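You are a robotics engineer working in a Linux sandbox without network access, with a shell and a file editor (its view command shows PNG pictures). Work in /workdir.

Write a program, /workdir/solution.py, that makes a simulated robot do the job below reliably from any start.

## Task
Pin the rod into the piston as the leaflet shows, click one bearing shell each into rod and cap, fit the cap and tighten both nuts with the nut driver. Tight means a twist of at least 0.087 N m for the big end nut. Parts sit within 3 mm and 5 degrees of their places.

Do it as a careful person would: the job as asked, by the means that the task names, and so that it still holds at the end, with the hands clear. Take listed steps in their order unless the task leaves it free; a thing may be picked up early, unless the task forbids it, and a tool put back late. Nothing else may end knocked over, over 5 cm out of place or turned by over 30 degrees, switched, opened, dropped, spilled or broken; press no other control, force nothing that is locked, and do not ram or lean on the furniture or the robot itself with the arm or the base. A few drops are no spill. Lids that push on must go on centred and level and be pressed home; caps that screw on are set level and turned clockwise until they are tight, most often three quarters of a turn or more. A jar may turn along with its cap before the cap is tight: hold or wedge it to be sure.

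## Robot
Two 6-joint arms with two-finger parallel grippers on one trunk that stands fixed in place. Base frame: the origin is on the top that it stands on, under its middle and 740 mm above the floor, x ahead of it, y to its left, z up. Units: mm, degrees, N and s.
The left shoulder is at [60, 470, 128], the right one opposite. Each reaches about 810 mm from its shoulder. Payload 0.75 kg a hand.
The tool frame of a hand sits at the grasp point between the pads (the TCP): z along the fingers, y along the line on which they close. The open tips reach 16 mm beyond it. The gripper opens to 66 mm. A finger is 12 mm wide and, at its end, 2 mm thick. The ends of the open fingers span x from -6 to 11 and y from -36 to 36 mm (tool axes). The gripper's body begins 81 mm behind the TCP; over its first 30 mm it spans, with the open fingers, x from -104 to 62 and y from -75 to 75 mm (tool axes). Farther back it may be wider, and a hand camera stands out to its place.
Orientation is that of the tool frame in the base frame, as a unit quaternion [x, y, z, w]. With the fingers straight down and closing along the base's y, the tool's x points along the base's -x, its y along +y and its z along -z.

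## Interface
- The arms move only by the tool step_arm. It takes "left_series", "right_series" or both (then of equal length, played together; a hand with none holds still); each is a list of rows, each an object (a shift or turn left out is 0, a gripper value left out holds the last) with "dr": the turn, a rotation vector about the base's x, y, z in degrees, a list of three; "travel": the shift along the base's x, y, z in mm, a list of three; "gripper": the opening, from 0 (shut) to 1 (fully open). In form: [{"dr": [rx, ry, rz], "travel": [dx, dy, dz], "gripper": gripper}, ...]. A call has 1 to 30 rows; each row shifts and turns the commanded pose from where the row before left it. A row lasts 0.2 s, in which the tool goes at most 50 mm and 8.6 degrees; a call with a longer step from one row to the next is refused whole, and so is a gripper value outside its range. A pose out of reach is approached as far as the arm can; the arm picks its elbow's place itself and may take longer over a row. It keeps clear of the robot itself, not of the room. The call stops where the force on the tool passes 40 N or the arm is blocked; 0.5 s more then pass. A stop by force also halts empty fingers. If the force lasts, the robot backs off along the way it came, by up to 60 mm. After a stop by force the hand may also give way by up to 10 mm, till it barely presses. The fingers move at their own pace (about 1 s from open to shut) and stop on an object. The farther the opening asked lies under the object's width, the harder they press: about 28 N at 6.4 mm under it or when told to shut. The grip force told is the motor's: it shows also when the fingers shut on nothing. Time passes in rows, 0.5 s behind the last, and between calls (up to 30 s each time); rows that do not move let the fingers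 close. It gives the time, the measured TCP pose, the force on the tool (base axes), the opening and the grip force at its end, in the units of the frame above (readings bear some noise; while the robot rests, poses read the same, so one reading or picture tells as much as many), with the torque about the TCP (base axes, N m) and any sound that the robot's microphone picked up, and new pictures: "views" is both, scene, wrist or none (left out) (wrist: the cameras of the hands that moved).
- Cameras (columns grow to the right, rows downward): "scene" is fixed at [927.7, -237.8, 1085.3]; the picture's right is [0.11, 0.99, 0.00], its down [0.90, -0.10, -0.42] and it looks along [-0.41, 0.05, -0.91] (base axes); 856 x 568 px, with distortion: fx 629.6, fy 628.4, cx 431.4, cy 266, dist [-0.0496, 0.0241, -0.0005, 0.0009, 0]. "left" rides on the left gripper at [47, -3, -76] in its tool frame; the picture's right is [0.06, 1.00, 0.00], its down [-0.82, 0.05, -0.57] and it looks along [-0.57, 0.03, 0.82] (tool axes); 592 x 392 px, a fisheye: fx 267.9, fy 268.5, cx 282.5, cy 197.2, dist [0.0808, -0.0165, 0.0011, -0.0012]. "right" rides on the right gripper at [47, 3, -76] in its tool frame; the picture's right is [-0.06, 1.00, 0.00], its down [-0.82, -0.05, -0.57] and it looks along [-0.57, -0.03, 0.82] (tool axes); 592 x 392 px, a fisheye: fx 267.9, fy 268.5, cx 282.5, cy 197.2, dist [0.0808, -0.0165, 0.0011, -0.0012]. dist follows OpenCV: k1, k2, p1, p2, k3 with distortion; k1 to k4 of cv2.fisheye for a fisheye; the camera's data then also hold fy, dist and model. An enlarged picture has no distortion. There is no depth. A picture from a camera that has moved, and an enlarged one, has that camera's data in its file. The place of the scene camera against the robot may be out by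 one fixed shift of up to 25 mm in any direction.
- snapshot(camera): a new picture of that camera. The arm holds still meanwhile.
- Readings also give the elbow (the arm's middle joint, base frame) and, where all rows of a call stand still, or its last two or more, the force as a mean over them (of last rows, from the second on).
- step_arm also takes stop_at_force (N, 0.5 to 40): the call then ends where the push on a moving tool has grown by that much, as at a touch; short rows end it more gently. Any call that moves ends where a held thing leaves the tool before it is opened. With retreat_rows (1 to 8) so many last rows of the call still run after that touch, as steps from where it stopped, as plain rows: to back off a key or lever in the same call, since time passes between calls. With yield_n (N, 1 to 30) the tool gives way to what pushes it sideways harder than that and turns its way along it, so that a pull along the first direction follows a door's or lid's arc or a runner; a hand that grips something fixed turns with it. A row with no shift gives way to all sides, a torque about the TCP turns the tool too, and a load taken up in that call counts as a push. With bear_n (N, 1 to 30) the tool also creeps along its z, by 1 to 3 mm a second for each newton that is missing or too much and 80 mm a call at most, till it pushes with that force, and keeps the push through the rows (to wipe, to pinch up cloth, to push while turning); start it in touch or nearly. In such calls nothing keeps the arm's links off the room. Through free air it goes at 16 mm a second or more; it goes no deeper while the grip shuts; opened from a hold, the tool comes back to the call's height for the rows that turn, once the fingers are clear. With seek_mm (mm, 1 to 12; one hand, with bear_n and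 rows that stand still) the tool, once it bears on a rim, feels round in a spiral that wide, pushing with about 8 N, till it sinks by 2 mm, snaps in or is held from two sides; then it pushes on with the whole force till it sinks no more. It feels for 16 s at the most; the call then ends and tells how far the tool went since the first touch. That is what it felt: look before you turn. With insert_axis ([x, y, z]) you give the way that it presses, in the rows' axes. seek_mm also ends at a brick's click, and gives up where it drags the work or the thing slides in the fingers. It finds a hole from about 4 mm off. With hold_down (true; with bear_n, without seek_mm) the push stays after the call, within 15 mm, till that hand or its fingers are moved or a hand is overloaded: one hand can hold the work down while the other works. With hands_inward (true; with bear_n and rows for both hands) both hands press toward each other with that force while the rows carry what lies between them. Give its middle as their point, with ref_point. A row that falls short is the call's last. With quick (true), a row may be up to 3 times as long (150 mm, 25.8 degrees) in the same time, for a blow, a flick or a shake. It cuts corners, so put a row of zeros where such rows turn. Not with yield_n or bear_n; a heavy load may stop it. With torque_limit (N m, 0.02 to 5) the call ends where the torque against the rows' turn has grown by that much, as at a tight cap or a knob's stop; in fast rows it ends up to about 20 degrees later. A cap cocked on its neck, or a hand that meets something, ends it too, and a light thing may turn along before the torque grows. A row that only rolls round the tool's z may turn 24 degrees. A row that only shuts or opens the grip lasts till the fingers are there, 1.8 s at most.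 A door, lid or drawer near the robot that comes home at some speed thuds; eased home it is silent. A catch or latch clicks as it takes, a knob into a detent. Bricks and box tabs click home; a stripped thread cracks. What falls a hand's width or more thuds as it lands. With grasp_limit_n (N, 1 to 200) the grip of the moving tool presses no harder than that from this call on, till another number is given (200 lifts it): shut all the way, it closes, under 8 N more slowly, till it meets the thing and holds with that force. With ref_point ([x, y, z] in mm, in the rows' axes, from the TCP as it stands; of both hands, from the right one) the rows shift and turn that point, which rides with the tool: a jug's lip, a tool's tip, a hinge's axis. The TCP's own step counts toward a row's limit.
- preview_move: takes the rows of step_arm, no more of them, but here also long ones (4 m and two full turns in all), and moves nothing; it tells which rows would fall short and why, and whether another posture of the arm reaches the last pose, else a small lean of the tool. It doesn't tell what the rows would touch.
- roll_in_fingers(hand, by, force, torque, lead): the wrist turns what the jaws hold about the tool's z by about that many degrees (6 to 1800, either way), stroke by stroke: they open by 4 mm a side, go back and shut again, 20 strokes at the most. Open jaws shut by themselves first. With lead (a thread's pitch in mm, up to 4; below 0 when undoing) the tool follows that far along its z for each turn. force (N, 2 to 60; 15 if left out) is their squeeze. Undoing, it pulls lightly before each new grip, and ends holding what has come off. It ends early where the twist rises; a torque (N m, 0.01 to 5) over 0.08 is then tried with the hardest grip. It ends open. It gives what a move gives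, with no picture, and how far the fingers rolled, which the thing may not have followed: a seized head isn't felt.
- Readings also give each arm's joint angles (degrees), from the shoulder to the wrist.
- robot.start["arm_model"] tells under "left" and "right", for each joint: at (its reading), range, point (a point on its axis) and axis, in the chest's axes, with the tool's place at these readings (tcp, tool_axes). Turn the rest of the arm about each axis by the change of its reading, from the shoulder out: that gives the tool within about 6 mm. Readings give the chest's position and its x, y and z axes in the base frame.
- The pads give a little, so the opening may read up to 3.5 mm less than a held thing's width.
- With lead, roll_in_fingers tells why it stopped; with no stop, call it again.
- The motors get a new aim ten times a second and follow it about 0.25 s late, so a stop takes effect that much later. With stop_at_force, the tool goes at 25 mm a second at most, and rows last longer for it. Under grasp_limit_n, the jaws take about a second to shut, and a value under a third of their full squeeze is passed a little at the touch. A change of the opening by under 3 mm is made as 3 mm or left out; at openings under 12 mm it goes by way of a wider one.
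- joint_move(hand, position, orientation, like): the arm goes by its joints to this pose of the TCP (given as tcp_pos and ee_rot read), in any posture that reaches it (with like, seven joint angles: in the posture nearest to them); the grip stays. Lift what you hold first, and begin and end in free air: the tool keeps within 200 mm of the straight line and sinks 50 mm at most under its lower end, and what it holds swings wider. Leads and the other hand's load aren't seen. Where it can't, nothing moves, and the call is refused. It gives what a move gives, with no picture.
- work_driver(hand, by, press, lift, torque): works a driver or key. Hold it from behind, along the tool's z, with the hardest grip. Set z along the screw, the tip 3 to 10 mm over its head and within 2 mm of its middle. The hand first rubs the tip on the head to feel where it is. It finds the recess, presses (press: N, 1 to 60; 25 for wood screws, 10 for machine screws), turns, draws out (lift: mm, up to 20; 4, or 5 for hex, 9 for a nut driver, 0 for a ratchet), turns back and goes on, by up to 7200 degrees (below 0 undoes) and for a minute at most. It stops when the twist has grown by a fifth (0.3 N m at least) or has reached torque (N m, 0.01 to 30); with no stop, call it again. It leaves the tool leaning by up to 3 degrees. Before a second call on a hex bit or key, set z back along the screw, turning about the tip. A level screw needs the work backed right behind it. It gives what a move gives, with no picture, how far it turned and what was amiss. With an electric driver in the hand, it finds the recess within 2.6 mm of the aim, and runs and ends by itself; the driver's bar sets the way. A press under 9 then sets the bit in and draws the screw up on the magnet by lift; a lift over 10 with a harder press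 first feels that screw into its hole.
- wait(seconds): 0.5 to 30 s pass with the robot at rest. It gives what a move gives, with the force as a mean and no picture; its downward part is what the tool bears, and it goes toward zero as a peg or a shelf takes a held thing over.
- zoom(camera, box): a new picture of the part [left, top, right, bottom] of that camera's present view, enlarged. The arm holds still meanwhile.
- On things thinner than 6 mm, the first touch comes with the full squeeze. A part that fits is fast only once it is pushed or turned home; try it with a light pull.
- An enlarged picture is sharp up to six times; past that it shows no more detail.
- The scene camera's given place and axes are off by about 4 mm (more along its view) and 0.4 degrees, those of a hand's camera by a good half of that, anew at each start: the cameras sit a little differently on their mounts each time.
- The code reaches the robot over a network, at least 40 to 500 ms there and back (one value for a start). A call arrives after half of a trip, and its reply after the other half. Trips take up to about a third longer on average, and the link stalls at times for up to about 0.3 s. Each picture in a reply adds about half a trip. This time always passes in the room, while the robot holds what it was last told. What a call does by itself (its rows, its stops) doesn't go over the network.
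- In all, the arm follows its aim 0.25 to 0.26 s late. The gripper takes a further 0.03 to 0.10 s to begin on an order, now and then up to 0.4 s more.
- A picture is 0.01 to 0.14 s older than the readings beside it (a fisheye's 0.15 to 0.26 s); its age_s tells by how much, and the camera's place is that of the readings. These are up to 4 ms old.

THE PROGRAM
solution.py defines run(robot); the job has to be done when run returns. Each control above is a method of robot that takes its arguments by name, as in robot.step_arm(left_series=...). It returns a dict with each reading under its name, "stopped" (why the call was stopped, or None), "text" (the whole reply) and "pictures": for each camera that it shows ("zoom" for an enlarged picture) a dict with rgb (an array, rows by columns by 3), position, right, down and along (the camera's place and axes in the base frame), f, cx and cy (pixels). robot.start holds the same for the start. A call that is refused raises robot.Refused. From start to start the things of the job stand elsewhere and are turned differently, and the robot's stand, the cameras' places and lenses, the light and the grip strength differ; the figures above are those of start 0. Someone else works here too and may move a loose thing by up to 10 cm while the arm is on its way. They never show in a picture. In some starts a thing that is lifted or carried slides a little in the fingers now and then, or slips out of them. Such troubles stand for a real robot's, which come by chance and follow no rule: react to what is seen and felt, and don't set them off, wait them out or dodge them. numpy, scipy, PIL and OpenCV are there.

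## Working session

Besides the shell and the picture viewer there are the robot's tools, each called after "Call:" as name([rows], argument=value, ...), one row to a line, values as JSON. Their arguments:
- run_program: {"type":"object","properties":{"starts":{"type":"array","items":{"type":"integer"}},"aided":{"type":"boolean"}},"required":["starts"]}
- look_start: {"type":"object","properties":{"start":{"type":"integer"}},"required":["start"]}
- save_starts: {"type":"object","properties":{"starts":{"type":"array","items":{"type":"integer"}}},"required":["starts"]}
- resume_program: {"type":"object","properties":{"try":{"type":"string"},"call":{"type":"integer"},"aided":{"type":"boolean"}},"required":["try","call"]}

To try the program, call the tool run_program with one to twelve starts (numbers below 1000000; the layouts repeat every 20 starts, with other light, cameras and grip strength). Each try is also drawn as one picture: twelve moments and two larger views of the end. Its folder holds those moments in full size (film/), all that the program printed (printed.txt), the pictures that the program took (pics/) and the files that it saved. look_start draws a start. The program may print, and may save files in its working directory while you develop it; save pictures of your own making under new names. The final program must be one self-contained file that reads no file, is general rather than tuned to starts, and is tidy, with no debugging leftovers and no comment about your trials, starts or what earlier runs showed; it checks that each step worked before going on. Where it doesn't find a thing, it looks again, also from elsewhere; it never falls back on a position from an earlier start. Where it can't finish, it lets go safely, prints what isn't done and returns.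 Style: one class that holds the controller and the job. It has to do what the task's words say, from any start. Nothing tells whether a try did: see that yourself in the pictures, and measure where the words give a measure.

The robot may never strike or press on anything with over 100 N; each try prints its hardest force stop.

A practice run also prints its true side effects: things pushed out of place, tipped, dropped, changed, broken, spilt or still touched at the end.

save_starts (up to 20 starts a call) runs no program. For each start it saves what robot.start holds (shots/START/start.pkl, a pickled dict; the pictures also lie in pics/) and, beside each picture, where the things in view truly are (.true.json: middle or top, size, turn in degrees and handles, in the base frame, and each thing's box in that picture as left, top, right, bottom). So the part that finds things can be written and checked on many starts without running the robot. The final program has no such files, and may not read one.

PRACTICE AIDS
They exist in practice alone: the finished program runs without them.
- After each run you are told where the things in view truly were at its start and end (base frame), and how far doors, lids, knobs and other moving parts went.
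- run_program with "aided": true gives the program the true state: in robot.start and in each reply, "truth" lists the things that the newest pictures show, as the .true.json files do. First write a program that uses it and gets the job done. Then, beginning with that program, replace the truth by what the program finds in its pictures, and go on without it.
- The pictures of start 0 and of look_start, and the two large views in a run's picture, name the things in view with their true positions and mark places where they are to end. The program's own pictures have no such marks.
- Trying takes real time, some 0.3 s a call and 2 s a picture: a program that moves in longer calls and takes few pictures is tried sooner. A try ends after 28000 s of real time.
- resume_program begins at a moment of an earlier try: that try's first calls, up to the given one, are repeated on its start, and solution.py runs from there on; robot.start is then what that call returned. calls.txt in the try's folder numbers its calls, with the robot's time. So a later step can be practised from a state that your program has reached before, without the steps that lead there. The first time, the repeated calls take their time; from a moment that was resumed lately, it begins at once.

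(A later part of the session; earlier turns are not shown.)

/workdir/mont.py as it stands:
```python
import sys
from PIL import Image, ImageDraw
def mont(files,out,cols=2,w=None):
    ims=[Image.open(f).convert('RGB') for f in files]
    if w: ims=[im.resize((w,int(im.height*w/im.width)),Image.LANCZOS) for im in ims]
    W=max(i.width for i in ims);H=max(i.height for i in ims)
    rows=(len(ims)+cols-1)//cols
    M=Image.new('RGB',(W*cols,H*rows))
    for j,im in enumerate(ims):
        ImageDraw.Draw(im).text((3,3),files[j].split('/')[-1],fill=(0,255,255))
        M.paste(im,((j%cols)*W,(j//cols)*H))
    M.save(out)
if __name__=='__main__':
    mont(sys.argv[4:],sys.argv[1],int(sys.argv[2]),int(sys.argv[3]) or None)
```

Call:
run_program(starts=[136,65,43,48,52,54,57,41], aided=false)

```text
start 136: the program ran to its end; ended at 1593 s after 1076 calls; force stops 0; side effects: none; picture: runs/066_start136/film.png
truly, at the start (base frame, mm): forged piston rod middle [435.0, -173.0, 100.0], turned 135.0 degrees; wrist pin middle [520.0, -74.0, 35.0], turned 135.0 degrees; big end cap middle [209.0, 53.0, 34.0], turned 135.0 degrees; bearing shell middle [605.0, -159.0, 35.0], turned 135.0 degrees; bearing shell middle [534.0, -230.0, 35.0], turned 135.0 degrees; big end nut middle [492.0, -69.0, 20.0], turned 151.0 degrees; big end nut middle [542.0, 12.0, 5.0], turned -102.0 degrees; slipper piston middle [371.0, -11.0, 41.0], turned 135.0 degrees; piston parts board middle [357.0, -25.0, 81.0], turned 135.0 degrees; piston leaflet middle [183.0, -277.0, 133.0], turned 138.0 degrees; stubby nut driver middle [187.0, 202.0, 64.0], turned 135.0 degrees
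truly, at the end (base frame, mm): forged piston rod middle [371.0, -11.0, 113.0], turned 135.0 degrees; wrist pin middle [370.0, -11.0, 46.0], turned -45.0 degrees; big end cap middle [372.0, -11.0, 180.0], turned 135.0 degrees; bearing shell middle [372.0, -11.0, 177.0], turned -45.0 degrees; bearing shell middle [372.0, -12.0, 154.0], turned -45.0 degrees; big end nut middle [394.0, -34.0, 193.0], turned -134.0 degrees; big end nut middle [351.0, 10.0, 194.0], turned -88.0 degrees; piston leaflet middle [183.0, -277.0, 133.0], turned 138.0 degrees; stubby nut driver middle [188.0, 201.0, 64.0], turned -74.0 degrees
Trouble: the piston slipped out of the fingers.
The rod is pinned into the piston, both shells and the cap are in, and both nuts are tight.

start 65: the program ran to its end; ended at 1868 s after 1002 calls; force stops 0; side effects: none; picture: runs/066_start65/film.png
truly, at the start (base frame, mm): forged piston rod middle [435.0, -180.0, 100.0], turned 90.0 degrees; wrist pin middle [565.0, -170.0, 35.0], turned 90.0 degrees; big end cap middle [435.0, 140.0, 34.0], turned 90.0 degrees; bearing shell middle [565.0, -290.0, 35.0], turned 90.0 degrees; bearing shell middle [465.0, -290.0, 35.0], turned 90.0 degrees; big end nut middle [554.0, -208.0, 20.0], turned 14.0 degrees; big end nut middle [548.0, 139.0, 20.0], turned -94.0 degrees; piston leaflet middle [206.0, 44.0, 133.0], turned 93.0 degrees; mailer leaflet middle [183.0, -910.0, 173.0], turned 90.0 degrees; stubby nut driver middle [525.0, 260.0, 64.0], turned 90.0 degrees; slipper piston middle [505.0, -20.0, 41.0], turned 90.0 degrees; piston parts board middle [485.0, -20.0, 81.0], turned 90.0 degrees; cylinder head leaflet middle [-23.0, -910.0, 173.0], turned 90.0 degrees
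truly, at the end (base frame, mm): forged piston rod middle [505.0, -20.0, 113.0], turned 90.0 degrees; big end cap middle [506.0, -22.0, 180.0], turned -90.0 degrees; bearing shell middle [506.0, -22.0, 177.0], turned -90.0 degrees; bearing shell middle [505.0, -21.0, 154.0], turned 89.0 degrees; big end nut middle [505.0, -53.0, 193.0], turned 21.0 degrees; big end nut middle [506.0, 9.0, 194.0], turned -125.0 degrees; stubby nut driver middle [525.0, 260.0, 64.0], turned 92.0 degrees; piston leaflet middle [206.0, 44.0, 133.0], turned 93.0 degrees
The rod is pinned into the piston, both shells and the cap are in, and both nuts are tight.

start 43: the program ran to its end; ended at 848 s after 662 calls; force stops 0; side effects: none; picture: runs/066_start43/film.png
truly, at the start (base frame, mm): forged piston rod middle [485.0, -130.0, 100.0], turned 90.0 degrees; wrist pin middle [615.0, -120.0, 35.0], turned 90.0 degrees; big end cap middle [485.0, 190.0, 34.0], turned 90.0 degrees; bearing shell middle [615.0, -240.0, 35.0], turned 90.0 degrees; bearing shell middle [515.0, -240.0, 35.0], turned 90.0 degrees; big end nut middle [391.0, 171.0, 20.0], turned 81.0 degrees; big end nut middle [421.0, 230.0, 20.0], turned -148.0 degrees; mailer leaflet middle [233.0, -860.0, 173.0], turned 90.0 degrees; piston leaflet middle [223.0, -9.0, 133.0], turned 77.0 degrees; piston parts board middle [535.0, 30.0, 81.0], turned 90.0 degrees; stubby nut driver middle [575.0, 310.0, 64.0], turned 90.0 degrees; slipper piston middle [555.0, 30.0, 41.0], turned 90.0 degrees; cylinder head leaflet middle [27.0, -860.0, 173.0], turned 90.0 degrees
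truly, at the end (base frame, mm): forged piston rod middle [556.0, 30.0, 113.0], turned 90.0 degrees; wrist pin middle [556.0, 29.0, 46.0], turned -90.0 degrees; big end cap middle [485.0, 190.0, 34.0], turned 90.0 degrees; bearing shell middle [591.0, -233.0, 27.0], turned 19.0 degrees; bearing shell middle [556.0, 31.0, 154.0], turned 90.0 degrees; big end nut middle [391.0, 171.0, 20.0], turned 81.0 degrees; big end nut middle [421.0, 230.0, 20.0], turned -148.0 degrees; stubby nut driver middle [575.0, 310.0, 64.0], turned 90.0 degrees; piston leaflet middle [223.0, -9.0, 133.0], turned 77.0 degrees
Trouble: the shell 1 slipped out of the fingers.
Trouble: the shell 1 is not where it should be.
Trouble: the shell 1 is not where it should be.
Trouble: the shell 1 is not where it should be.
Trouble: the shell 1 is not where it should be.
Trouble: the shell 1 is not where it should be.
Trouble: the shell 1 is not where it should be.
Trouble: the shell 1 is not where it should be.
Not done: clicking a shell into the cap, fitting the cap, starting the nut 1, starting the nut 2, tightening the nut 1, tightening the nut 2, putting the driver back.

start 48: the program ran to its end; ended at 1676 s after 1046 calls; force stops 0; side effects: none; picture: runs/066_start48/film.png
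truly, at the start (base frame, mm): forged piston rod middle [485.0, -130.0, 100.0], turned 90.0 degrees; wrist pin middle [615.0, -120.0, 35.0], turned 90.0 degrees; big end cap middle [485.0, 190.0, 34.0], turned 90.0 degrees; bearing shell middle [615.0, -240.0, 35.0], turned 90.0 degrees; bearing shell middle [515.0, -240.0, 35.0], turned 90.0 degrees; big end nut middle [493.0, 260.0, 20.0], turned -132.0 degrees; big end nut middle [458.0, 118.0, 20.0], turned -163.0 degrees; mailer leaflet middle [233.0, -860.0, 173.0], turned 90.0 degrees; piston leaflet middle [198.0, 94.0, 133.0], turned 94.0 degrees; cylinder head leaflet middle [27.0, -860.0, 173.0], turned 90.0 degrees; piston parts board middle [535.0, 30.0, 81.0], turned 90.0 degrees; slipper piston middle [555.0, 30.0, 41.0], turned 90.0 degrees; stubby nut driver middle [575.0, 310.0, 64.0], turned 90.0 degrees
truly, at the end (base frame, mm): forged piston rod middle [555.0, 30.0, 113.0], turned 89.0 degrees; big end cap middle [555.0, 28.0, 180.0], turned -91.0 degrees; bearing shell middle [555.0, 28.0, 177.0], turned -91.0 degrees; bearing shell middle [555.0, 29.0, 154.0], turned 88.0 degrees; big end nut middle [555.0, 59.0, 194.0], turned -115.0 degrees; big end nut middle [554.0, -3.0, 193.0], turned 177.0 degrees; stubby nut driver middle [574.0, 309.0, 64.0], turned 12.0 degrees; piston leaflet middle [198.0, 94.0, 133.0], turned 94.0 degrees
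The rod is pinned into the piston, both shells and the cap are in, and both nuts are tight.

start 52: the program ran to its end; ended at 2192 s after 1264 calls; force stops 0; side effects: none; picture: runs/066_start52/film.png
truly, at the start (base frame, mm): forged piston rod middle [485.0, -130.0, 100.0], turned 90.0 degrees; wrist pin middle [615.0, -120.0, 35.0], turned 90.0 degrees; big end cap middle [485.0, 190.0, 34.0], turned 90.0 degrees; bearing shell middle [615.0, -240.0, 35.0], turned 90.0 degrees; bearing shell middle [515.0, -240.0, 35.0], turned 90.0 degrees; big end nut middle [472.0, 110.0, 20.0], turned -58.0 degrees; big end nut middle [432.0, -44.0, 20.0], turned -137.0 degrees; mailer leaflet middle [234.0, -860.0, 173.0], turned 90.0 degrees; piston leaflet middle [219.0, 8.0, 133.0], turned 92.0 degrees; cylinder head leaflet middle [28.0, -860.0, 173.0], turned 90.0 degrees; piston parts board middle [535.0, 30.0, 81.0], turned 90.0 degrees; slipper piston middle [555.0, 30.0, 41.0], turned 90.0 degrees; stubby nut driver middle [575.0, 310.0, 64.0], turned 90.0 degrees
truly, at the end (base frame, mm): forged piston rod middle [555.0, 30.0, 113.0], turned 89.0 degrees; wrist pin middle [555.0, 31.0, 46.0], turned -91.0 degrees; big end cap middle [555.0, 29.0, 180.0], turned -91.0 degrees; bearing shell middle [555.0, 29.0, 177.0], turned -92.0 degrees; bearing shell middle [555.0, 29.0, 154.0], turned 90.0 degrees; big end nut middle [555.0, 59.0, 194.0], turned 5.0 degrees; big end nut middle [554.0, -3.0, 193.0], turned -139.0 degrees; piston leaflet middle [219.0, 8.0, 133.0], turned 92.0 degrees
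Trouble: the piston slipped out of the fingers.
Trouble: the piston is not where it should be.
Trouble: the shell 2 slipped out of the fingers.
Trouble: there is no free way for the left arm.
Trouble: the driver slipped out of the fingers.
Trouble: no hand can bring the driver to its place.
Trouble: no hand can bring the driver to its place.
Trouble: no hand can bring the driver to its place.
Trouble: no hand can bring the driver to its place.
Trouble: no hand can bring the driver to its place.
Trouble: no hand can bring the driver to its place.
Trouble: no hand can bring the driver to its place.
Not done: putting the driver back.

start 54: the program ran to its end; ended at 1783 s after 1285 calls; force stops 0; side effects: none; picture: runs/066_start54/film.png
truly, at the start (base frame, mm): forged piston rod middle [485.0, -130.0, 100.0], turned 90.0 degrees; wrist pin middle [615.0, -120.0, 35.0], turned 90.0 degrees; big end cap middle [485.0, 190.0, 34.0], turned 90.0 degrees; bearing shell middle [615.0, -240.0, 35.0], turned 90.0 degrees; bearing shell middle [515.0, -240.0, 35.0], turned 90.0 degrees; big end nut middle [470.0, 260.0, 20.0], turned -13.0 degrees; big end nut middle [558.0, 222.0, 20.0], turned 73.0 degrees; piston leaflet middle [229.0, 101.0, 133.0], turned 98.0 degrees; mailer leaflet middle [234.0, -860.0, 173.0], turned 90.0 degrees; stubby nut driver middle [575.0, 310.0, 64.0], turned 90.0 degrees; piston parts board middle [535.0, 30.0, 81.0], turned 90.0 degrees; slipper piston middle [555.0, 30.0, 41.0], turned 90.0 degrees; cylinder head leaflet middle [28.0, -860.0, 173.0], turned 90.0 degrees
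truly, at the end (base frame, mm): forged piston rod middle [555.0, 30.0, 113.0], turned 90.0 degrees; big end cap middle [555.0, 28.0, 180.0], turned -91.0 degrees; bearing shell middle [555.0, 28.0, 177.0], turned -90.0 degrees; bearing shell middle [555.0, 29.0, 154.0], turned 89.0 degrees; big end nut middle [555.0, 60.0, 194.0], turned -10.0 degrees; big end nut middle [555.0, -2.0, 193.0], turned 89.0 degrees; piston leaflet middle [229.0, 101.0, 133.0], turned 98.0 degrees; stubby nut driver middle [573.0, 311.0, 64.0], turned -12.0 degrees
Trouble: the driver does not go onto the nut 1.
The rod is pinned into the piston, both shells and the cap are in, and both nuts are tight.

start 57: the program ran to its end; ended at 1626 s after 1100 calls; force stops 0; side effects: none; picture: runs/066_start57/film.png
truly, at the start (base frame, mm): forged piston rod middle [485.0, -130.0, 100.0], turned 90.0 degrees; wrist pin middle [615.0, -120.0, 35.0], turned 90.0 degrees; big end cap middle [485.0, 190.0, 34.0], turned 90.0 degrees; bearing shell middle [615.0, -240.0, 35.0], turned 90.0 degrees; bearing shell middle [515.0, -240.0, 35.0], turned 90.0 degrees; big end nut middle [424.0, -21.0, 20.0], turned 90.0 degrees; big end nut middle [504.0, 275.0, 20.0], turned 10.0 degrees; piston leaflet middle [227.0, 94.0, 133.0], turned 100.0 degrees; mailer leaflet middle [233.0, -860.0, 173.0], turned 90.0 degrees; piston parts board middle [535.0, 30.0, 81.0], turned 90.0 degrees; slipper piston middle [555.0, 30.0, 41.0], turned 90.0 degrees; stubby nut driver middle [575.0, 310.0, 64.0], turned 90.0 degrees; cylinder head leaflet middle [27.0, -860.0, 173.0], turned 90.0 degrees
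truly, at the end (base frame, mm): forged piston rod middle [555.0, 31.0, 113.0], turned 89.0 degrees; big end cap middle [555.0, 32.0, 180.0], turned -91.0 degrees; bearing shell middle [555.0, 32.0, 177.0], turned -91.0 degrees; bearing shell middle [555.0, 31.0, 154.0], turned 89.0 degrees; big end nut middle [554.0, 0.0, 194.0], turned 117.0 degrees; big end nut middle [555.0, 62.0, 194.0], turned 28.0 degrees; piston leaflet middle [227.0, 94.0, 133.0], turned 100.0 degrees; stubby nut driver middle [575.0, 310.0, 64.0], turned 61.0 degrees
Trouble: the driver has moved.
The rod is pinned into the piston, both shells and the cap are in, and both nuts are tight.

start 41: the program ran to its end; ended at 1688 s after 1149 calls; force stops 0; side effects: none; picture: runs/066_start41/film.png
truly, at the start (base frame, mm): forged piston rod middle [485.0, -130.0, 100.0], turned 90.0 degrees; wrist pin middle [615.0, -120.0, 35.0], turned 90.0 degrees; big end cap middle [485.0, 190.0, 34.0], turned 90.0 degrees; bearing shell middle [615.0, -240.0, 35.0], turned 90.0 degrees; bearing shell middle [515.0, -240.0, 35.0], turned 90.0 degrees; big end nut middle [421.0, 72.0, 20.0], turned -57.0 degrees; big end nut middle [457.0, 124.0, 20.0], turned -70.0 degrees; piston leaflet middle [256.0, 148.0, 133.0], turned 87.0 degrees; piston parts board middle [535.0, 30.0, 81.0], turned 90.0 degrees; slipper piston middle [555.0, 30.0, 41.0], turned 90.0 degrees; stubby nut driver middle [575.0, 310.0, 64.0], turned 90.0 degrees
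truly, at the end (base frame, mm): forged piston rod middle [555.0, 30.0, 113.0], turned 90.0 degrees; big end cap middle [555.0, 28.0, 180.0], turned -90.0 degrees; bearing shell middle [555.0, 28.0, 177.0], turned -89.0 degrees; bearing shell middle [555.0, 29.0, 154.0], turned 90.0 degrees; big end nut middle [555.0, -3.0, 193.0], turned -32.0 degrees; big end nut middle [555.0, 59.0, 194.0], turned 1.0 degrees; piston leaflet middle [256.0, 148.0, 133.0], turned 87.0 degrees; stubby nut driver middle [575.0, 310.0, 64.0], turned 50.0 degrees
Trouble: the piston slipped out of the fingers.
The rod is pinned into the piston, both shells and the cap are in, and both nuts are tight.
```

```bash
cd /workdir; cp -r src old/src_066; sed -n '/=== STEP 6/,$p' runs/066_start43/log.txt | grep -vE "^\[[0-9]+ t[0-9]+\]       " | head -56 | cut -c1-170
```

```text
[436 t514] === STEP 6 clicking a shell into the cap
[436 t514] choose shell 1 rh 7.5 20.4 tilt 35 head 90 x [-0.    0.82  0.57] at [  60. -301.   52.] 2.1s
[438 t528] travel right tilt 35 head 91 x [-0.    0.82  0.57] at [  60. -324.   84.] 0.4s
[440 t528] look right ok board:0.87/258 shell 1:0.63/57 0.0s
[442 t530] look right ok board:0.49/18 shell 1:0.76/197 0.1s
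[445 t532] look right ok board:0.45/17 shell 1:0.70/189 0.4s
[451 t537] settle right 0.80 in 6
[453 t539] settle right 0.57 in 1
[454 t540] fingers right 0 -> 19.4 force 33.0
[459 t543] look right ok board:0.80/4 shell 1:0.91/228 0.1s
[460 t547] STOP stopped in row 10 (right hand): the held thing left the tool; the commanded pose is now the measured one
[460 t547] TROUBLE Unfinished('the shell 1 slipped out of the fingers') miss_thing:1202 < take_in:1193 < take_in:19 < play:1544 < follow:1582
[464 t551] fingers right 30 -> 30.0 force 0.1
[466 t557] travel right tilt 10 head 24 x [-0.89 -0.41 -0.18] at [-251. -386.  338.] 0.0s
[468 t557] look scene ok board:0.94/1489 0.0s
[468 t557] follow_board [-0.08 -0.3  -0.   -0.    0.    0.04]
[470 t563] travel right tilt 59 head 90 x [-0.99  0.09  0.15] at [ -44. -270.  200.] 0.0s
[472 t564] look right ok piston:0.55/17 board:0.87/527 driver:1.00/13 cap:0.66/21 0.0s
[474 t564] rediscover shell 1 False  3.5s
[474 t564] inspect shell 1 [ -11. -170.  159.]
[475 t571] travel right tilt 58 head 77 x [-0.94  0.31  0.15] at [ -82. -281.  106.] 0.0s
[477 t572] look right ok board:0.81/612 driver:0.53/9 0.0s
[478 t572] rediscover shell 1 False  0.4s
[479 t572] rediscover shell 1 False  0.4s
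[480 t579] travel right tilt 10 head 24 x [-0.89 -0.41 -0.18] at [-249. -385.  340.] 0.0s
[482 t589] travel right tilt 27 head 54 x [-0.7   0.71  0.08] at [-151. -190.  194.] 0.0s
[484 t590] look right ok piston:0.75/80 board:0.89/791 0.0s
[486 t590] rediscover shell 1 False  3.9s
[487 t598] travel right tilt 10 head 26 x [-0.9  -0.41 -0.18] at [-251. -384.  339.] 0.0s
[488 t598] inspect shell 1 [  15 -270   20]
[489 t603] travel right tilt 28 head 8 x [ 0.3  -0.95  0.08] at [ -42. -324.  155.] 0.0s
[491 t604] look right ok piston:0.69/25 board:0.87/635 cap:0.78/14 0.0s
[492 t604] rediscover shell 1 True [  65.17  -69.85 -139.8     7.91    1.54  -61.18] 0.4s
[492 t604] located shell 1 [  35.13 -263.65   38.51    0.02   -0.01  -70.09]
[492 t604] choose shell 1 rh 7.0 2.5 tilt 48 head 79 x [-0.56  0.61  0.56] at [  18. -286.   34.] 0.6s
[493 t612] travel right tilt 48 head 79 x [-0.56  0.61  0.56] at [  13. -317.   61.] 0.1s
[495 t613] look right ok board:0.86/274 0.0s
[497 t614] look right FAIL board:0.33/22 shell 1:0.53/178 0.7s
[499 t614] look scene ok board:0.95/1500 0.0s
[499 t614] follow_board [-0.01  0.   -0.   -0.    0.   -0.  ]
[499 t614]    offset shell 1 [-0.01 -0.03  0.   -0.   -0.   -0.  ]
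[499 t614] look right FAIL board:0.33/21 shell 1:0.56/189 0.7s
[502 t617] look right scene FAIL board:0.66/405 shell 1:0.49/284 1.5s
[504 t617] look scene ok board:0.95/1504 0.0s
[504 t617] follow_board [ 0.  0. -0. -0.  0.  0.]
[504 t617]    offset shell 1 [-0.  0.  0. -0. -0.  0.]
[504 t617] look right scene FAIL board:0.66/404 shell 1:0.55/313 1.5s
[504 t617] TROUBLE Unfinished('the shell 1 is not where it should be') miss_thing:1202 < expect:1856 < grasp:1832 < fetch:2075 < lay_shell:2409
[507 t627] travel right tilt 10 head 25 x [-0.89 -0.41 -0.17] at [-250. -386.  337.] 0.0s
[509 t627] look scene ok board:0.94/1506 0.0s
[509 t627] follow_board [ 0.   -0.01 -0.    0.    0.    0.  ]
[510 t627] inspect shell 1 [  35. -264.   26.]
[511 t633] travel right tilt 28 head 9 x [ 0.3  -0.95  0.08] at [ -23. -315.  156.] 0.0s
[513 t634] look right ok piston:0.75/24 board:0.91/703 cap:0.71/15 0.0s
[514 t634] rediscover shell 1 True [-0.05  0.93 -0.01 -0.04  0.01  2.53] 0.4s
[514 t634] located shell 1 [  35.98 -263.29   38.5    -0.01    0.02  -67.56]
```

```bash
cd /workdir; sed -n '/=== STEP 12/,$p' runs/066_start52/log.txt | grep -vE "^\[[0-9]+ t[0-9]+\]       " | head -50 | cut -c1-170; grep -B3 -A3 "no free way" runs/066_start52/log.txt | cut -c1-170
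```

```text
[1193 t1999] === STEP 12 putting the driver back
[1193 t1999] choose driver ld 4.4 30.5 tilt 54 head -52 x [-0.35  0.48 -0.81] at [ -3. -31. 248.] 0.2s
[1194 t2003] travel left tilt 54 head -52 x [-0.35  0.48 -0.81] at [-23.  -7. 271.] 0.1s
[1196 t2004] look left ok board:0.99/134 0.0s
[1198 t2006] look left ok driver:0.76/163 board:0.88/157 0.4s
[1201 t2009] look left ok driver:0.85/174 board:0.92/210 0.0s
[1202 t2011] settle left 0.43 in 1
[1203 t2012] fingers left 0 -> 26.9 force 31.0
[1207 t2016] look left ok driver:0.89/158 board:0.95/197 0.1s
[1208 t2018] SOUND heard: thud 'thud'
[1208 t2018] STOP stopped in row 7 (left hand): the held thing left the tool; the commanded pose is now the measured one
[1208 t2018] TROUBLE Unfinished('the driver slipped out of the fingers') miss_thing:1202 < take_in:1193 < take_in:19 < play:1544 < follow:1582
[1211 t2023] fingers left 44 -> 43.5 force 0.1
[1214 t2029] travel left tilt 11 head -10 x [-0.91  0.38 -0.18] at [-246.  328.  337.] 0.0s
[1216 t2029] look scene ok board:0.96/1278 0.0s
[1216 t2029] follow_board [-0.02 -0.39 -0.   -0.   -0.    0.02]
[1218 t2035] travel left tilt 51 head -54 x [-0.73 -0.67  0.14] at [-64.  55. 321.] 0.0s
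[1220 t2037] look left ok piston:0.66/81 board:0.91/360 0.0s
[1222 t2037] rediscover driver False  16.5s
[1222 t2037] inspect driver [ 17.   2. 266.]
[1223 t2060] travel left tilt 47 head -3 x [-0.68  0.05 -0.73] at [-124.   10.   91.] 0.0s
[1225 t2061] look left ok piston:0.39/85 board:0.90/689 0.0s
[1226 t2061] rediscover driver False  0.1s
[1227 t2061] rediscover driver True [ -49.34  -84.14 -191.92   53.07   94.81   93.29] 0.2s
[1227 t2061] located driver [  81.68  -67.04   28.79   10.49 -122.1  -122.18]
[1227 t2061] choose driver NONE 0.0 0.2s
[1227 t2061] sift driver left 56 464.1 [-30. -10.   6. 373.] tilt 58 head -83 x [ 0.73  0.42 -0.54] at [64. 21. 35.] [-24.  67.  33. -62.  59. 135.] 4.6s
[1227 t2061] sift driver left 50 274.2 [-36.  -7.   3. 373.] tilt 59 head -85 x [ 0.76  0.39 -0.52] at [64. 25. 37.] [-23.  67.  32. -62.  60. 138.] 4.4s
[1227 t2061] sift driver right 56 746.5 [ 16.   7.   1. 370.] tilt 55 head 68 x [ 0.71 -0.59 -0.38] at [ 68. -18.  35.] [  33.   67.   30.   45.   41. -119.] 3.5s
[1227 t2061] sift driver right 50 639.4 [  9. -70.   1. 362.] tilt 62 head 74 x [ 0.71 -0.49 -0.51] at [ 67. -23.  37.] [  30.   69.   31.   60.   44. -128.] 3.8s
[1227 t2061] TROUBLE Unfinished('no hand can bring the driver to its place') check:1198 < fetch:2071 < fetch_driver:2538 < stow_driver:2617 < logged:70
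[1230 t2087] travel left tilt 11 head -11 x [-0.9   0.38 -0.19] at [-246.  329.  338.] 0.0s
[1232 t2087] look scene ok board:0.95/1306 0.0s
[1232 t2087] follow_board [ 0.04 -0.13 -0.    0.    0.    0.01]
[1233 t2087] choose driver NONE 0.0 0.2s
[1233 t2087] sift driver left 56 461.1 [-30. -10.   6. 373.] tilt 58 head -84 x [ 0.73  0.42 -0.54] at [64. 21. 35.] [-24.  68.  31. -61.  60. 133.] 4.7s
[1233 t2087] sift driver left 50 272.8 [-35.  -8.   4. 373.] tilt 59 head -85 x [ 0.76  0.39 -0.52] at [64. 25. 37.] [-23.  67.  32. -62.  61. 137.] 4.5s
[1233 t2087] sift driver right 56 753.1 [ 17.   8.   2. 370.] tilt 55 head 68 x [ 0.72 -0.58 -0.38] at [ 68. -18.  35.] [  33.   67.   30.   45.   41. -119.] 3.6s
[1233 t2087] sift driver right 50 615.8 [  7. -71.   0. 362.] tilt 62 head 74 x [ 0.7  -0.49 -0.52] at [ 67. -23.  37.] [  31.   68.   32.   61.   43. -128.] 3.7s
[1233 t2087] TROUBLE Unfinished('no hand can bring the driver to its place') check:1198 < fetch:2071 < fetch_driver:2538 < stow_driver:2617 < logged:70
[1237 t2107] look scene ok board:0.95/1311 0.0s
[1237 t2107] follow_board [-0.  0. -0.  0.  0.  0.]
[1238 t2107] choose driver NONE 0.0 0.2s
[1238 t2107] sift driver left 56 461.0 [-30. -10.   6. 373.] tilt 58 head -84 x [ 0.73  0.42 -0.54] at [64. 21. 35.] [-24.  68.  31. -61.  60. 133.] 4.8s
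[1238 t2107] sift driver left 50 272.7 [-35.  -8.   4. 373.] tilt 59 head -85 x [ 0.76  0.39 -0.52] at [64. 25. 37.] [-23.  67.  32. -62.  61. 137.] 4.4s
[1238 t2107] sift driver right 56 746.4 [ 16.   7.   1. 370.] tilt 55 head 68 x [ 0.71 -0.59 -0.38] at [ 68. -18.  35.] [  33.   67.   30.   45.   41. -119.] 3.6s
[1238 t2107] sift driver right 50 616.7 [  9. -71.   1. 362.] tilt 62 head 75 x [ 0.71 -0.48 -0.52] at [ 67. -23.  36.] [  30.   69.   30.   61.   44. -129.] 3.6s
[1238 t2107] TROUBLE Unfinished('no hand can bring the driver to its place') check:1198 < fetch:2071 < fetch_driver:2538 < stow_driver:2617 < logged:70
[1242 t2128] look scene ok board:0.95/1317 0.0s
[1242 t2128] follow_board [-0.04  0.03 -0.    0.   -0.   -0.  ]
[955 t1474]    offset driver [ 2.66  4.28 -9.63  7.01 -4.17 -0.99]
[955 t1474] look left ok driver:0.88/153 board:0.26/9 0.1s
[955 t1474]       driver [-0.03 -0.11 -0.01 -0.15  0.06 -0.66]
[955 t1474] TROUBLE Unfinished('there is no free way for the left arm') check:1198 < travel:1741 < travel:60 < seat_driver:2554 < tighten:2576
[958 t1480] advance driver to [  5.55  31.31 207.1 ] short -1.3 off [-0.5   0.99  1.26  0.12  0.04  0.25]
[960 t1480] look scene ok board:0.96/1303 0.0s
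[960 t1480] follow_board [ 0.  0. -0.  0.  0.  0.]
```

```bash
cd /workdir; python mont.py pics/m.png 2 900 runs/066_start43/look_0492_right_re.jpg runs/066_start43/look_0502_right.jpg runs/066_start43/look_0502_scene.jpg runs/066_start52/look_1227_scene_re.jpg; ls runs/066_start52/film | tail -3; grep -E "rediscover|FAIL|choose" runs/066_start43/log.txt | tail -28 | cut -c1-150
```

```text
09_2128s.png
10_2170s.png
11_2192s.png
[560 t698] rediscover shell 1 False  0.4s
[567 t715] rediscover shell 1 False  8.1s
[573 t733] rediscover shell 1 True [ 1.96 -2.62  0.01 -0.03  0.03  5.95] 0.3s
[573 t733] choose shell 1 rh 7.1 2.5 tilt 48 head 85 x [-0.62  0.56  0.56] at [  20. -288.   34.] 0.5s
[578 t743] look right FAIL board:0.31/18 shell 1:0.53/182 0.6s
[580 t743] look right FAIL board:0.30/17 shell 1:0.59/206 0.6s
[583 t746] look right scene FAIL board:0.66/387 shell 1:0.51/298 1.5s
[585 t746] look right scene FAIL board:0.66/386 shell 1:0.53/306 1.5s
[595 t764] rediscover shell 1 True [-1.02 -0.05  0.    0.01 -0.   -4.01] 0.3s
[595 t764] choose shell 1 rh 7.0 2.5 tilt 48 head 80 x [-0.58  0.6   0.56] at [  18. -287.   34.] 0.5s
[600 t774] look right FAIL board:0.36/20 shell 1:0.49/163 0.6s
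[602 t774] look right FAIL board:0.32/17 shell 1:0.55/184 0.6s
[605 t777] look right scene FAIL board:0.65/383 shell 1:0.51/291 1.3s
[607 t777] look right scene FAIL board:0.64/377 shell 1:0.54/302 1.4s
[617 t793] rediscover shell 1 False  0.3s
[618 t793] rediscover shell 1 True [ -3.3   -7.78 -23.5  179.84   7.44   0.03] 0.3s
[618 t793] choose shell 1 rh 7.2 20.4 tilt 10 head 26 x [-0.88 -0.43 -0.17] at [  28. -263.   48.] 0.1s
[623 t802] look right FAIL board:0.29/24 shell 1:0.17/25 0.6s
[625 t802] look right FAIL board:0.30/24 shell 1:0.16/23 0.6s
[628 t805] look right scene FAIL board:0.67/440 shell 1:0.28/79 1.1s
[630 t805] look right scene FAIL board:0.66/435 shell 1:0.27/77 1.2s
[641 t825] rediscover shell 1 False  0.3s
[642 t825] rediscover shell 1 True [-0.19  0.21  0.   -0.   -0.01  1.23] 0.3s
[642 t825] choose shell 1 rh 7.2 20.4 tilt 10 head 25 x [-0.89 -0.41 -0.17] at [  27. -263.   48.] 0.1s
[648 t838] look right FAIL board:0.31/25 shell 1:0.19/28 0.6s
[650 t838] look right FAIL board:0.31/25 shell 1:0.18/26 0.7s
[653 t841] look right scene FAIL board:0.66/433 shell 1:0.28/80 1.1s
[655 t841] look right scene FAIL board:0.66/433 shell 1:0.29/83 1.2s
```

View /workdir/pics/m.png

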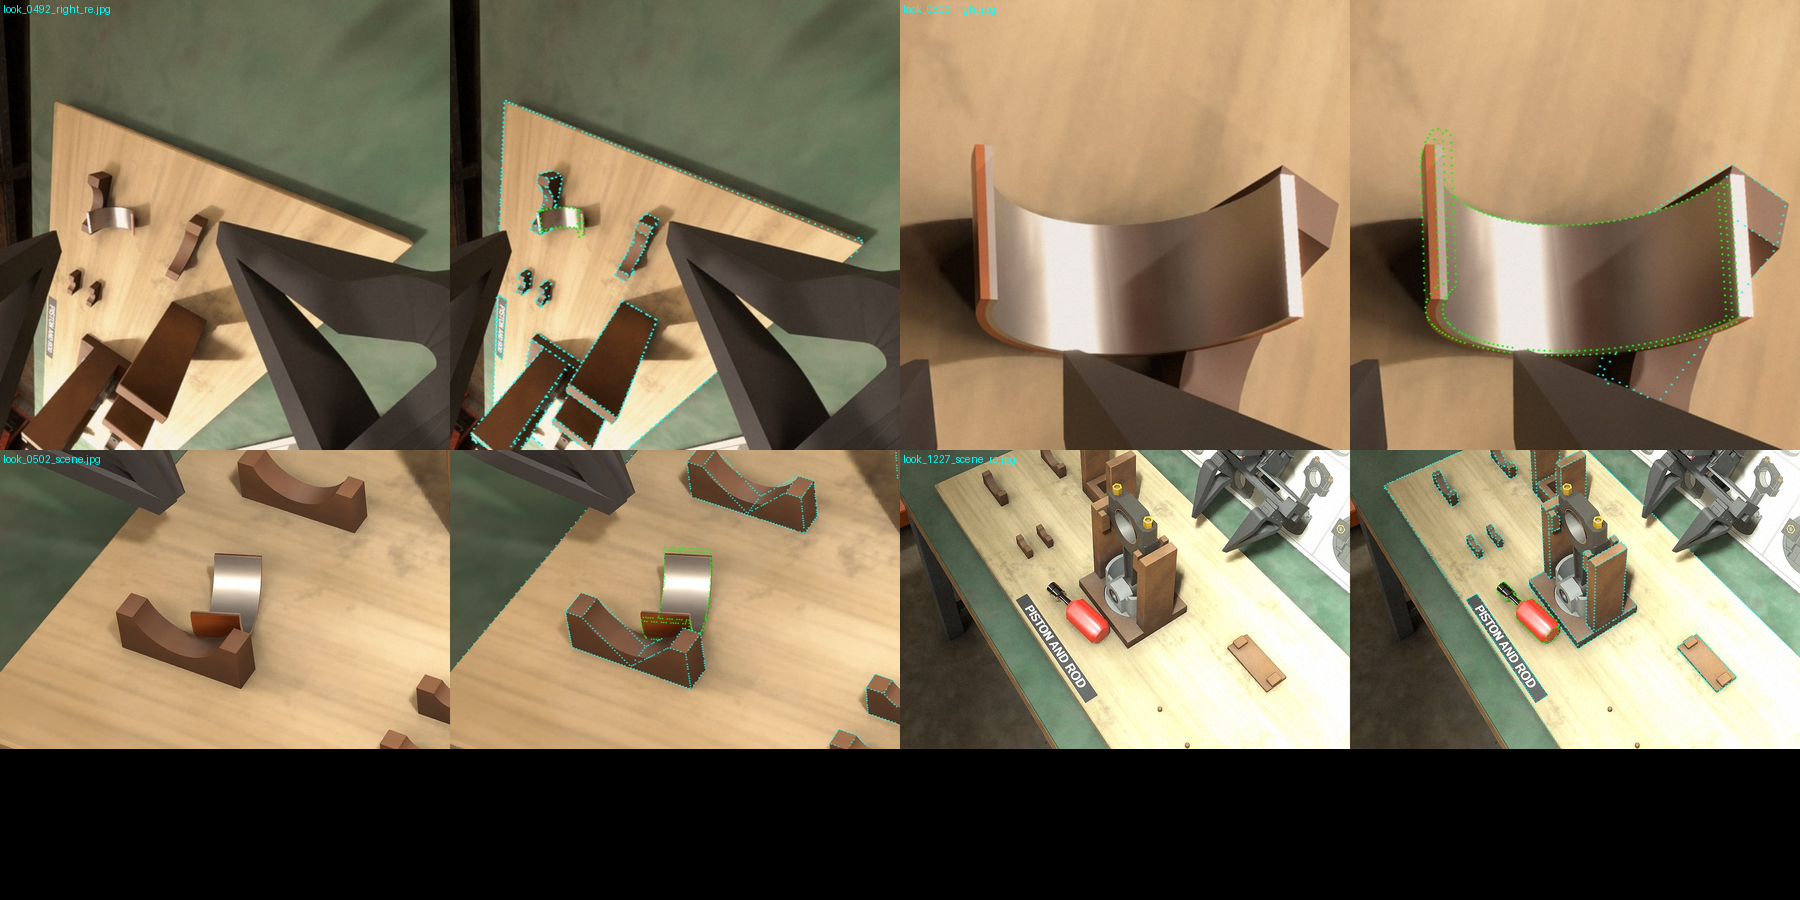

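```bash
cd /workdir; cat /tmp/p16.py; sed -n '/^HOMES/,/^def hand/p' src/b_models.py | grep -nE "RESTS|LOADS|HOMES|ON_SIDE|GROUND|ROOM" ; grep -n -A12 "^RESTS" src/b_models.py; grep -n -A3 "^LOADS" src/*.py; grep -h -A14 "slipped out" runs/06[14-6]_start*/log.txt | grep -c TROUBLE; grep -H "located" runs/06[14-6]_start*/log.txt | grep -v nut | cut -c6-130
```

```text
import sys; sys.path.insert(0,'/workdir/dev')
from dry import *
import io,contextlib
dice=np.random.default_rng(int(sys.argv[2]) if len(sys.argv)>2 else 0)
STEP={'piston':1,'rod':2,'pin':3,'shell 2':5,'shell 1':6,'cap':7,'nut 1':8,'driver':12}
for name in sys.argv[1].split(','):
  for ri,(rest,_) in enumerate(RESTS[name.split()[0]]):
    for rep in range(int(sys.argv[3]) if len(sys.argv)>3 else 4):
        k=int(dice.integers(20)); J=dry(k); a=STEP[name]
        if a>1: J.things['piston'].pose=spin(2,180)
        if a>2: J.things['rod'].pose=pose(166*Z)
        if a>7: J.put('cap',spin(0,180),spread(1,1),'rod')
        while True:
            p=dice.uniform((-160,-250,0),(110,250,0)); T=pose(p+15*Z,(0,0,dice.uniform(0,360)))@rest
            if clearance(T[None],J.body(name),J.surroundings('left',['right','ground',name]),9)[0]>5: break
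        J.put(name,T,spread(1,1)); t=time.time(); res='ok'
        step={1:J.turn_piston,2:J.set_rod,3:J.insert_pin,5:lambda:J.lay_shell(name,'rod'),6:lambda:J.lay_shell(name,'cap'),7:J.fit_cap,8:lambda:J.start_nut(name,1),12:J.stow_driver}[a]
        try: res=J.attempt(step,4) or 'ok'
        except Unfinished as e: res='!! '+str(e)
        print(name,'rest',ri,'lay',k,p[:2].round(),'yaw %.0f'%turn_of(T@inv(rest))[2],res,f'{time.time()-t:.0f}s','|'.join(' '.join(l.split()[len(name.split())+1:][:2]) for l in J.lines if l.startswith('choose')),flush=True)
1:HOMES = {"piston": (0, 0, 0), "rod": (-70, -160, 151.6), "pin": (60, -150, 34.5), "cap": (-70, 160, 48),
3:LOADS = {"piston": (3.4, 33), "rod": (4.0, -52), "pin": (0.8, 0), "cap": (1.6, -14), "driver": (0.6, 55)}  # N, and at which z
4:GROUND_BOXES = np.array([(-900, 900, -1200, 1200, -100, 0), (-170, 130, -340, 340, 0, BOARD_TOP)])
50:        return moved(pose((*HOMES[name][:2], 0)), joined(shapes))
65:             shifted([*mirrored([(-21, 21, 27, 40, 0, 130)], 1), (-21, 21, -40, 40, 0, 43)], *HOMES["rod"][:2]),
66:             shifted(mirrored([(12, 20, -16.4, 16.4, 0, 31)], 0), *HOMES["pin"][:2]),
67:             shifted((-16, 16, -35, 35, 0, 19), *HOMES["cap"][:2]),
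68:             shifted((-20, 20, -20, 20, 0, 45), *HOMES["driver"][:2])]
69:    boxes += [shifted((-6, 6, -29.3, 29.3, 0, 37), *HOMES[name][:2]) for name in ("shell 1", "shell 2")]
154:ON_SIDE = spin(1, 90)
155:RESTS = {  # the poses in which a part lies on flat ground, each with the turn after which it looks the same
156:    "piston": [(pose(-BOARD_TOP * Z), 180)], "rod": [(pose((52, 0, 10)) @ ON_SIDE, 360)],
158:    "cap": [(pose((14, 0, 10)) @ ON_SIDE, 360), (spin(0, 180), 180), (pose(29 * Z), 180)],
159:    "shell": [(pose((14, 0, 10.2)) @ ON_SIDE, 360), (spin(0, 180), 180), (pose(23.5 * Z), 180)],
160:    "driver": [(pose((0, 55, 13.8), 90 * X), 360)], "nut": [(np.eye(4), 60), (pose((0, -4.5, 5), 90 * Z) @ ON_SIDE, 180)]}
163:RESTS = {  # the poses in which a part lies on flat ground, each with the turn after which it looks the same
164-    "piston": [(pose(-BOARD_TOP * Z), 180)], "rod": [(pose((52, 0, 10)) @ ON_SIDE, 360)],
165-    "pin": [(pose(9 * Z, -90 * Z), 180), (pose(28 * Z, -90 * Y), 1)],
166-    "cap": [(pose((14, 0, 10)) @ ON_SIDE, 360), (spin(0, 180), 180), (pose(29 * Z), 180)],
167-    "shell": [(pose((14, 0, 10.2)) @ ON_SIDE, 360), (spin(0, 180), 180), (pose(23.5 * Z), 180)],
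168-    "driver": [(pose((0, 55, 13.8), 90 * X), 360)], "nut": [(np.eye(4), 60), (pose((0, -4.5, 5), 90 * Z) @ ON_SIDE, 180)]}
169-LEAFLET_LEAN = pose((96, 0, 1), (0, -29.5, 0))
170-
171-
172-# ---------------------------------------------------------------- the hand, in the tool's axes
173-
174-PAD = np.array([3.3, 0, 16.1])
175-FINGER_SECTIONS = [(16.1, -1.6, 8.2, 0, 0.8), (0, -7.3, 11.3, 1.7, 7.1), (-25, -16.4, 16.4, 4.3, 19.7),
src/b_models.py:11:LOADS = {"piston": (3.4, 33), "rod": (4.0, -52), "pin": (0.8, 0), "cap": (1.6, -14), "driver": (0.6, 55)}  # N, and at which z
src/b_models.py-12-GROUND_BOXES = np.array([(-900, 900, -1200, 1200, -100, 0), (-170, 130, -340, 340, 0, BOARD_TOP)])
src/b_models.py-13-
src/b_models.py-14-
19
061_start47/log.txt:[443 t695] located shell 1 [ 107.52 -274.66   23.95   -3.72   86.77   11.01]
064_start23/log.txt:[378 t535] located shell 2 [ -12.31 -286.6    38.49   -0.03    0.03  -73.18]
064_start23/log.txt:[411 t581] located shell 2 [ -13.47 -288.51   38.5     0.      0.02  -84.87]
064_start26/log.txt:[88 t150] located piston [-52.33 259.86   5.38  -9.43  -0.2   93.23]
064_start26/log.txt:[174 t297] located rod [ -70.84 -159.6   152.11    0.06   -0.1    -0.08]
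064_start26/log.txt:[210 t351] located rod [ -71.37 -159.49  152.3     0.11   -0.4    -0.22]
064_start28/log.txt:[484 t603] located cap [-128.8    35.85   25.02   58.19   75.64  -58.29]
064_start28/log.txt:[900 t1208] located driver [-50.91 -41.21  32.97  58.64  80.52  56.2 ]
064_start45/log.txt:[94 t122] located piston [-54.39 261.59   0.22   0.12   0.13  93.57]
064_start96/log.txt:[303 t491] located pin [-125.83 -200.52   23.14    1.21    1.34   92.7 ]
064_start96/log.txt:[660 t1136] located pin [-145.46 -274.37   24.      0.     -0.     66.33]
065_start116/log.txt:[370 t556] located shell 2 [ -38.54 -270.14   46.37   31.64    0.17   -0.38]
065_start32/log.txt:[967 t1671] located driver [-325.54   27.67   86.93  159.89   14.99   66.66]
065_start34/log.txt:[465 t607] located shell 1 [-70.12 160.44  47.82   0.32  -0.6    0.24]
065_start37/log.txt:[1788 t2202] located driver [-110.08   -1.42  113.17  -83.31  159.54    0.23]
065_start38/log.txt:[77 t116] located piston [-119.38   80.91    0.05    0.02   -0.05  -25.36]
066_start136/log.txt:[77 t107] located piston [-49.92  19.3   12.29   1.86 -18.03 -11.87]
066_start41/log.txt:[100 t135] located piston [-131.05 -244.76    0.54   -0.06    0.13  -76.59]
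066_start43/log.txt:[492 t604] located shell 1 [  35.13 -263.65   38.51    0.02   -0.01  -70.09]
066_start43/log.txt:[514 t634] located shell 1 [  35.98 -263.29   38.5    -0.01    0.02  -67.56]
066_start43/log.txt:[537 t666] located shell 1 [  36.92 -262.31   38.5     0.02   -0.04  -70.66]
066_start43/log.txt:[573 t733] located shell 1 [  35.1  -265.04   38.51    0.01    0.01  -64.7 ]
066_start43/log.txt:[595 t764] located shell 1 [  34.61 -264.14   38.51    0.01    0.    -68.71]
066_start43/log.txt:[618 t793] located shell 1 [  26.17 -263.88   15.    152.66  -95.35    0.02]
066_start43/log.txt:[642 t825] located shell 1 [  25.9  -263.8    15.    151.63  -96.99    0.  ]
066_start52/log.txt:[77 t127] located piston [-31.46  -5.07  13.93  -0.08   0.07   5.57]
066_start52/log.txt:[140 t229] located piston [-62.76 260.6   -0.    -0.05  -0.11 104.9 ]
066_start52/log.txt:[412 t610] located shell 2 [  -3.25 -272.08   38.5     0.     -0.01  -30.68]
066_start52/log.txt:[1227 t2061] located driver [  81.68  -67.04   28.79   10.49 -122.1  -122.18]
```

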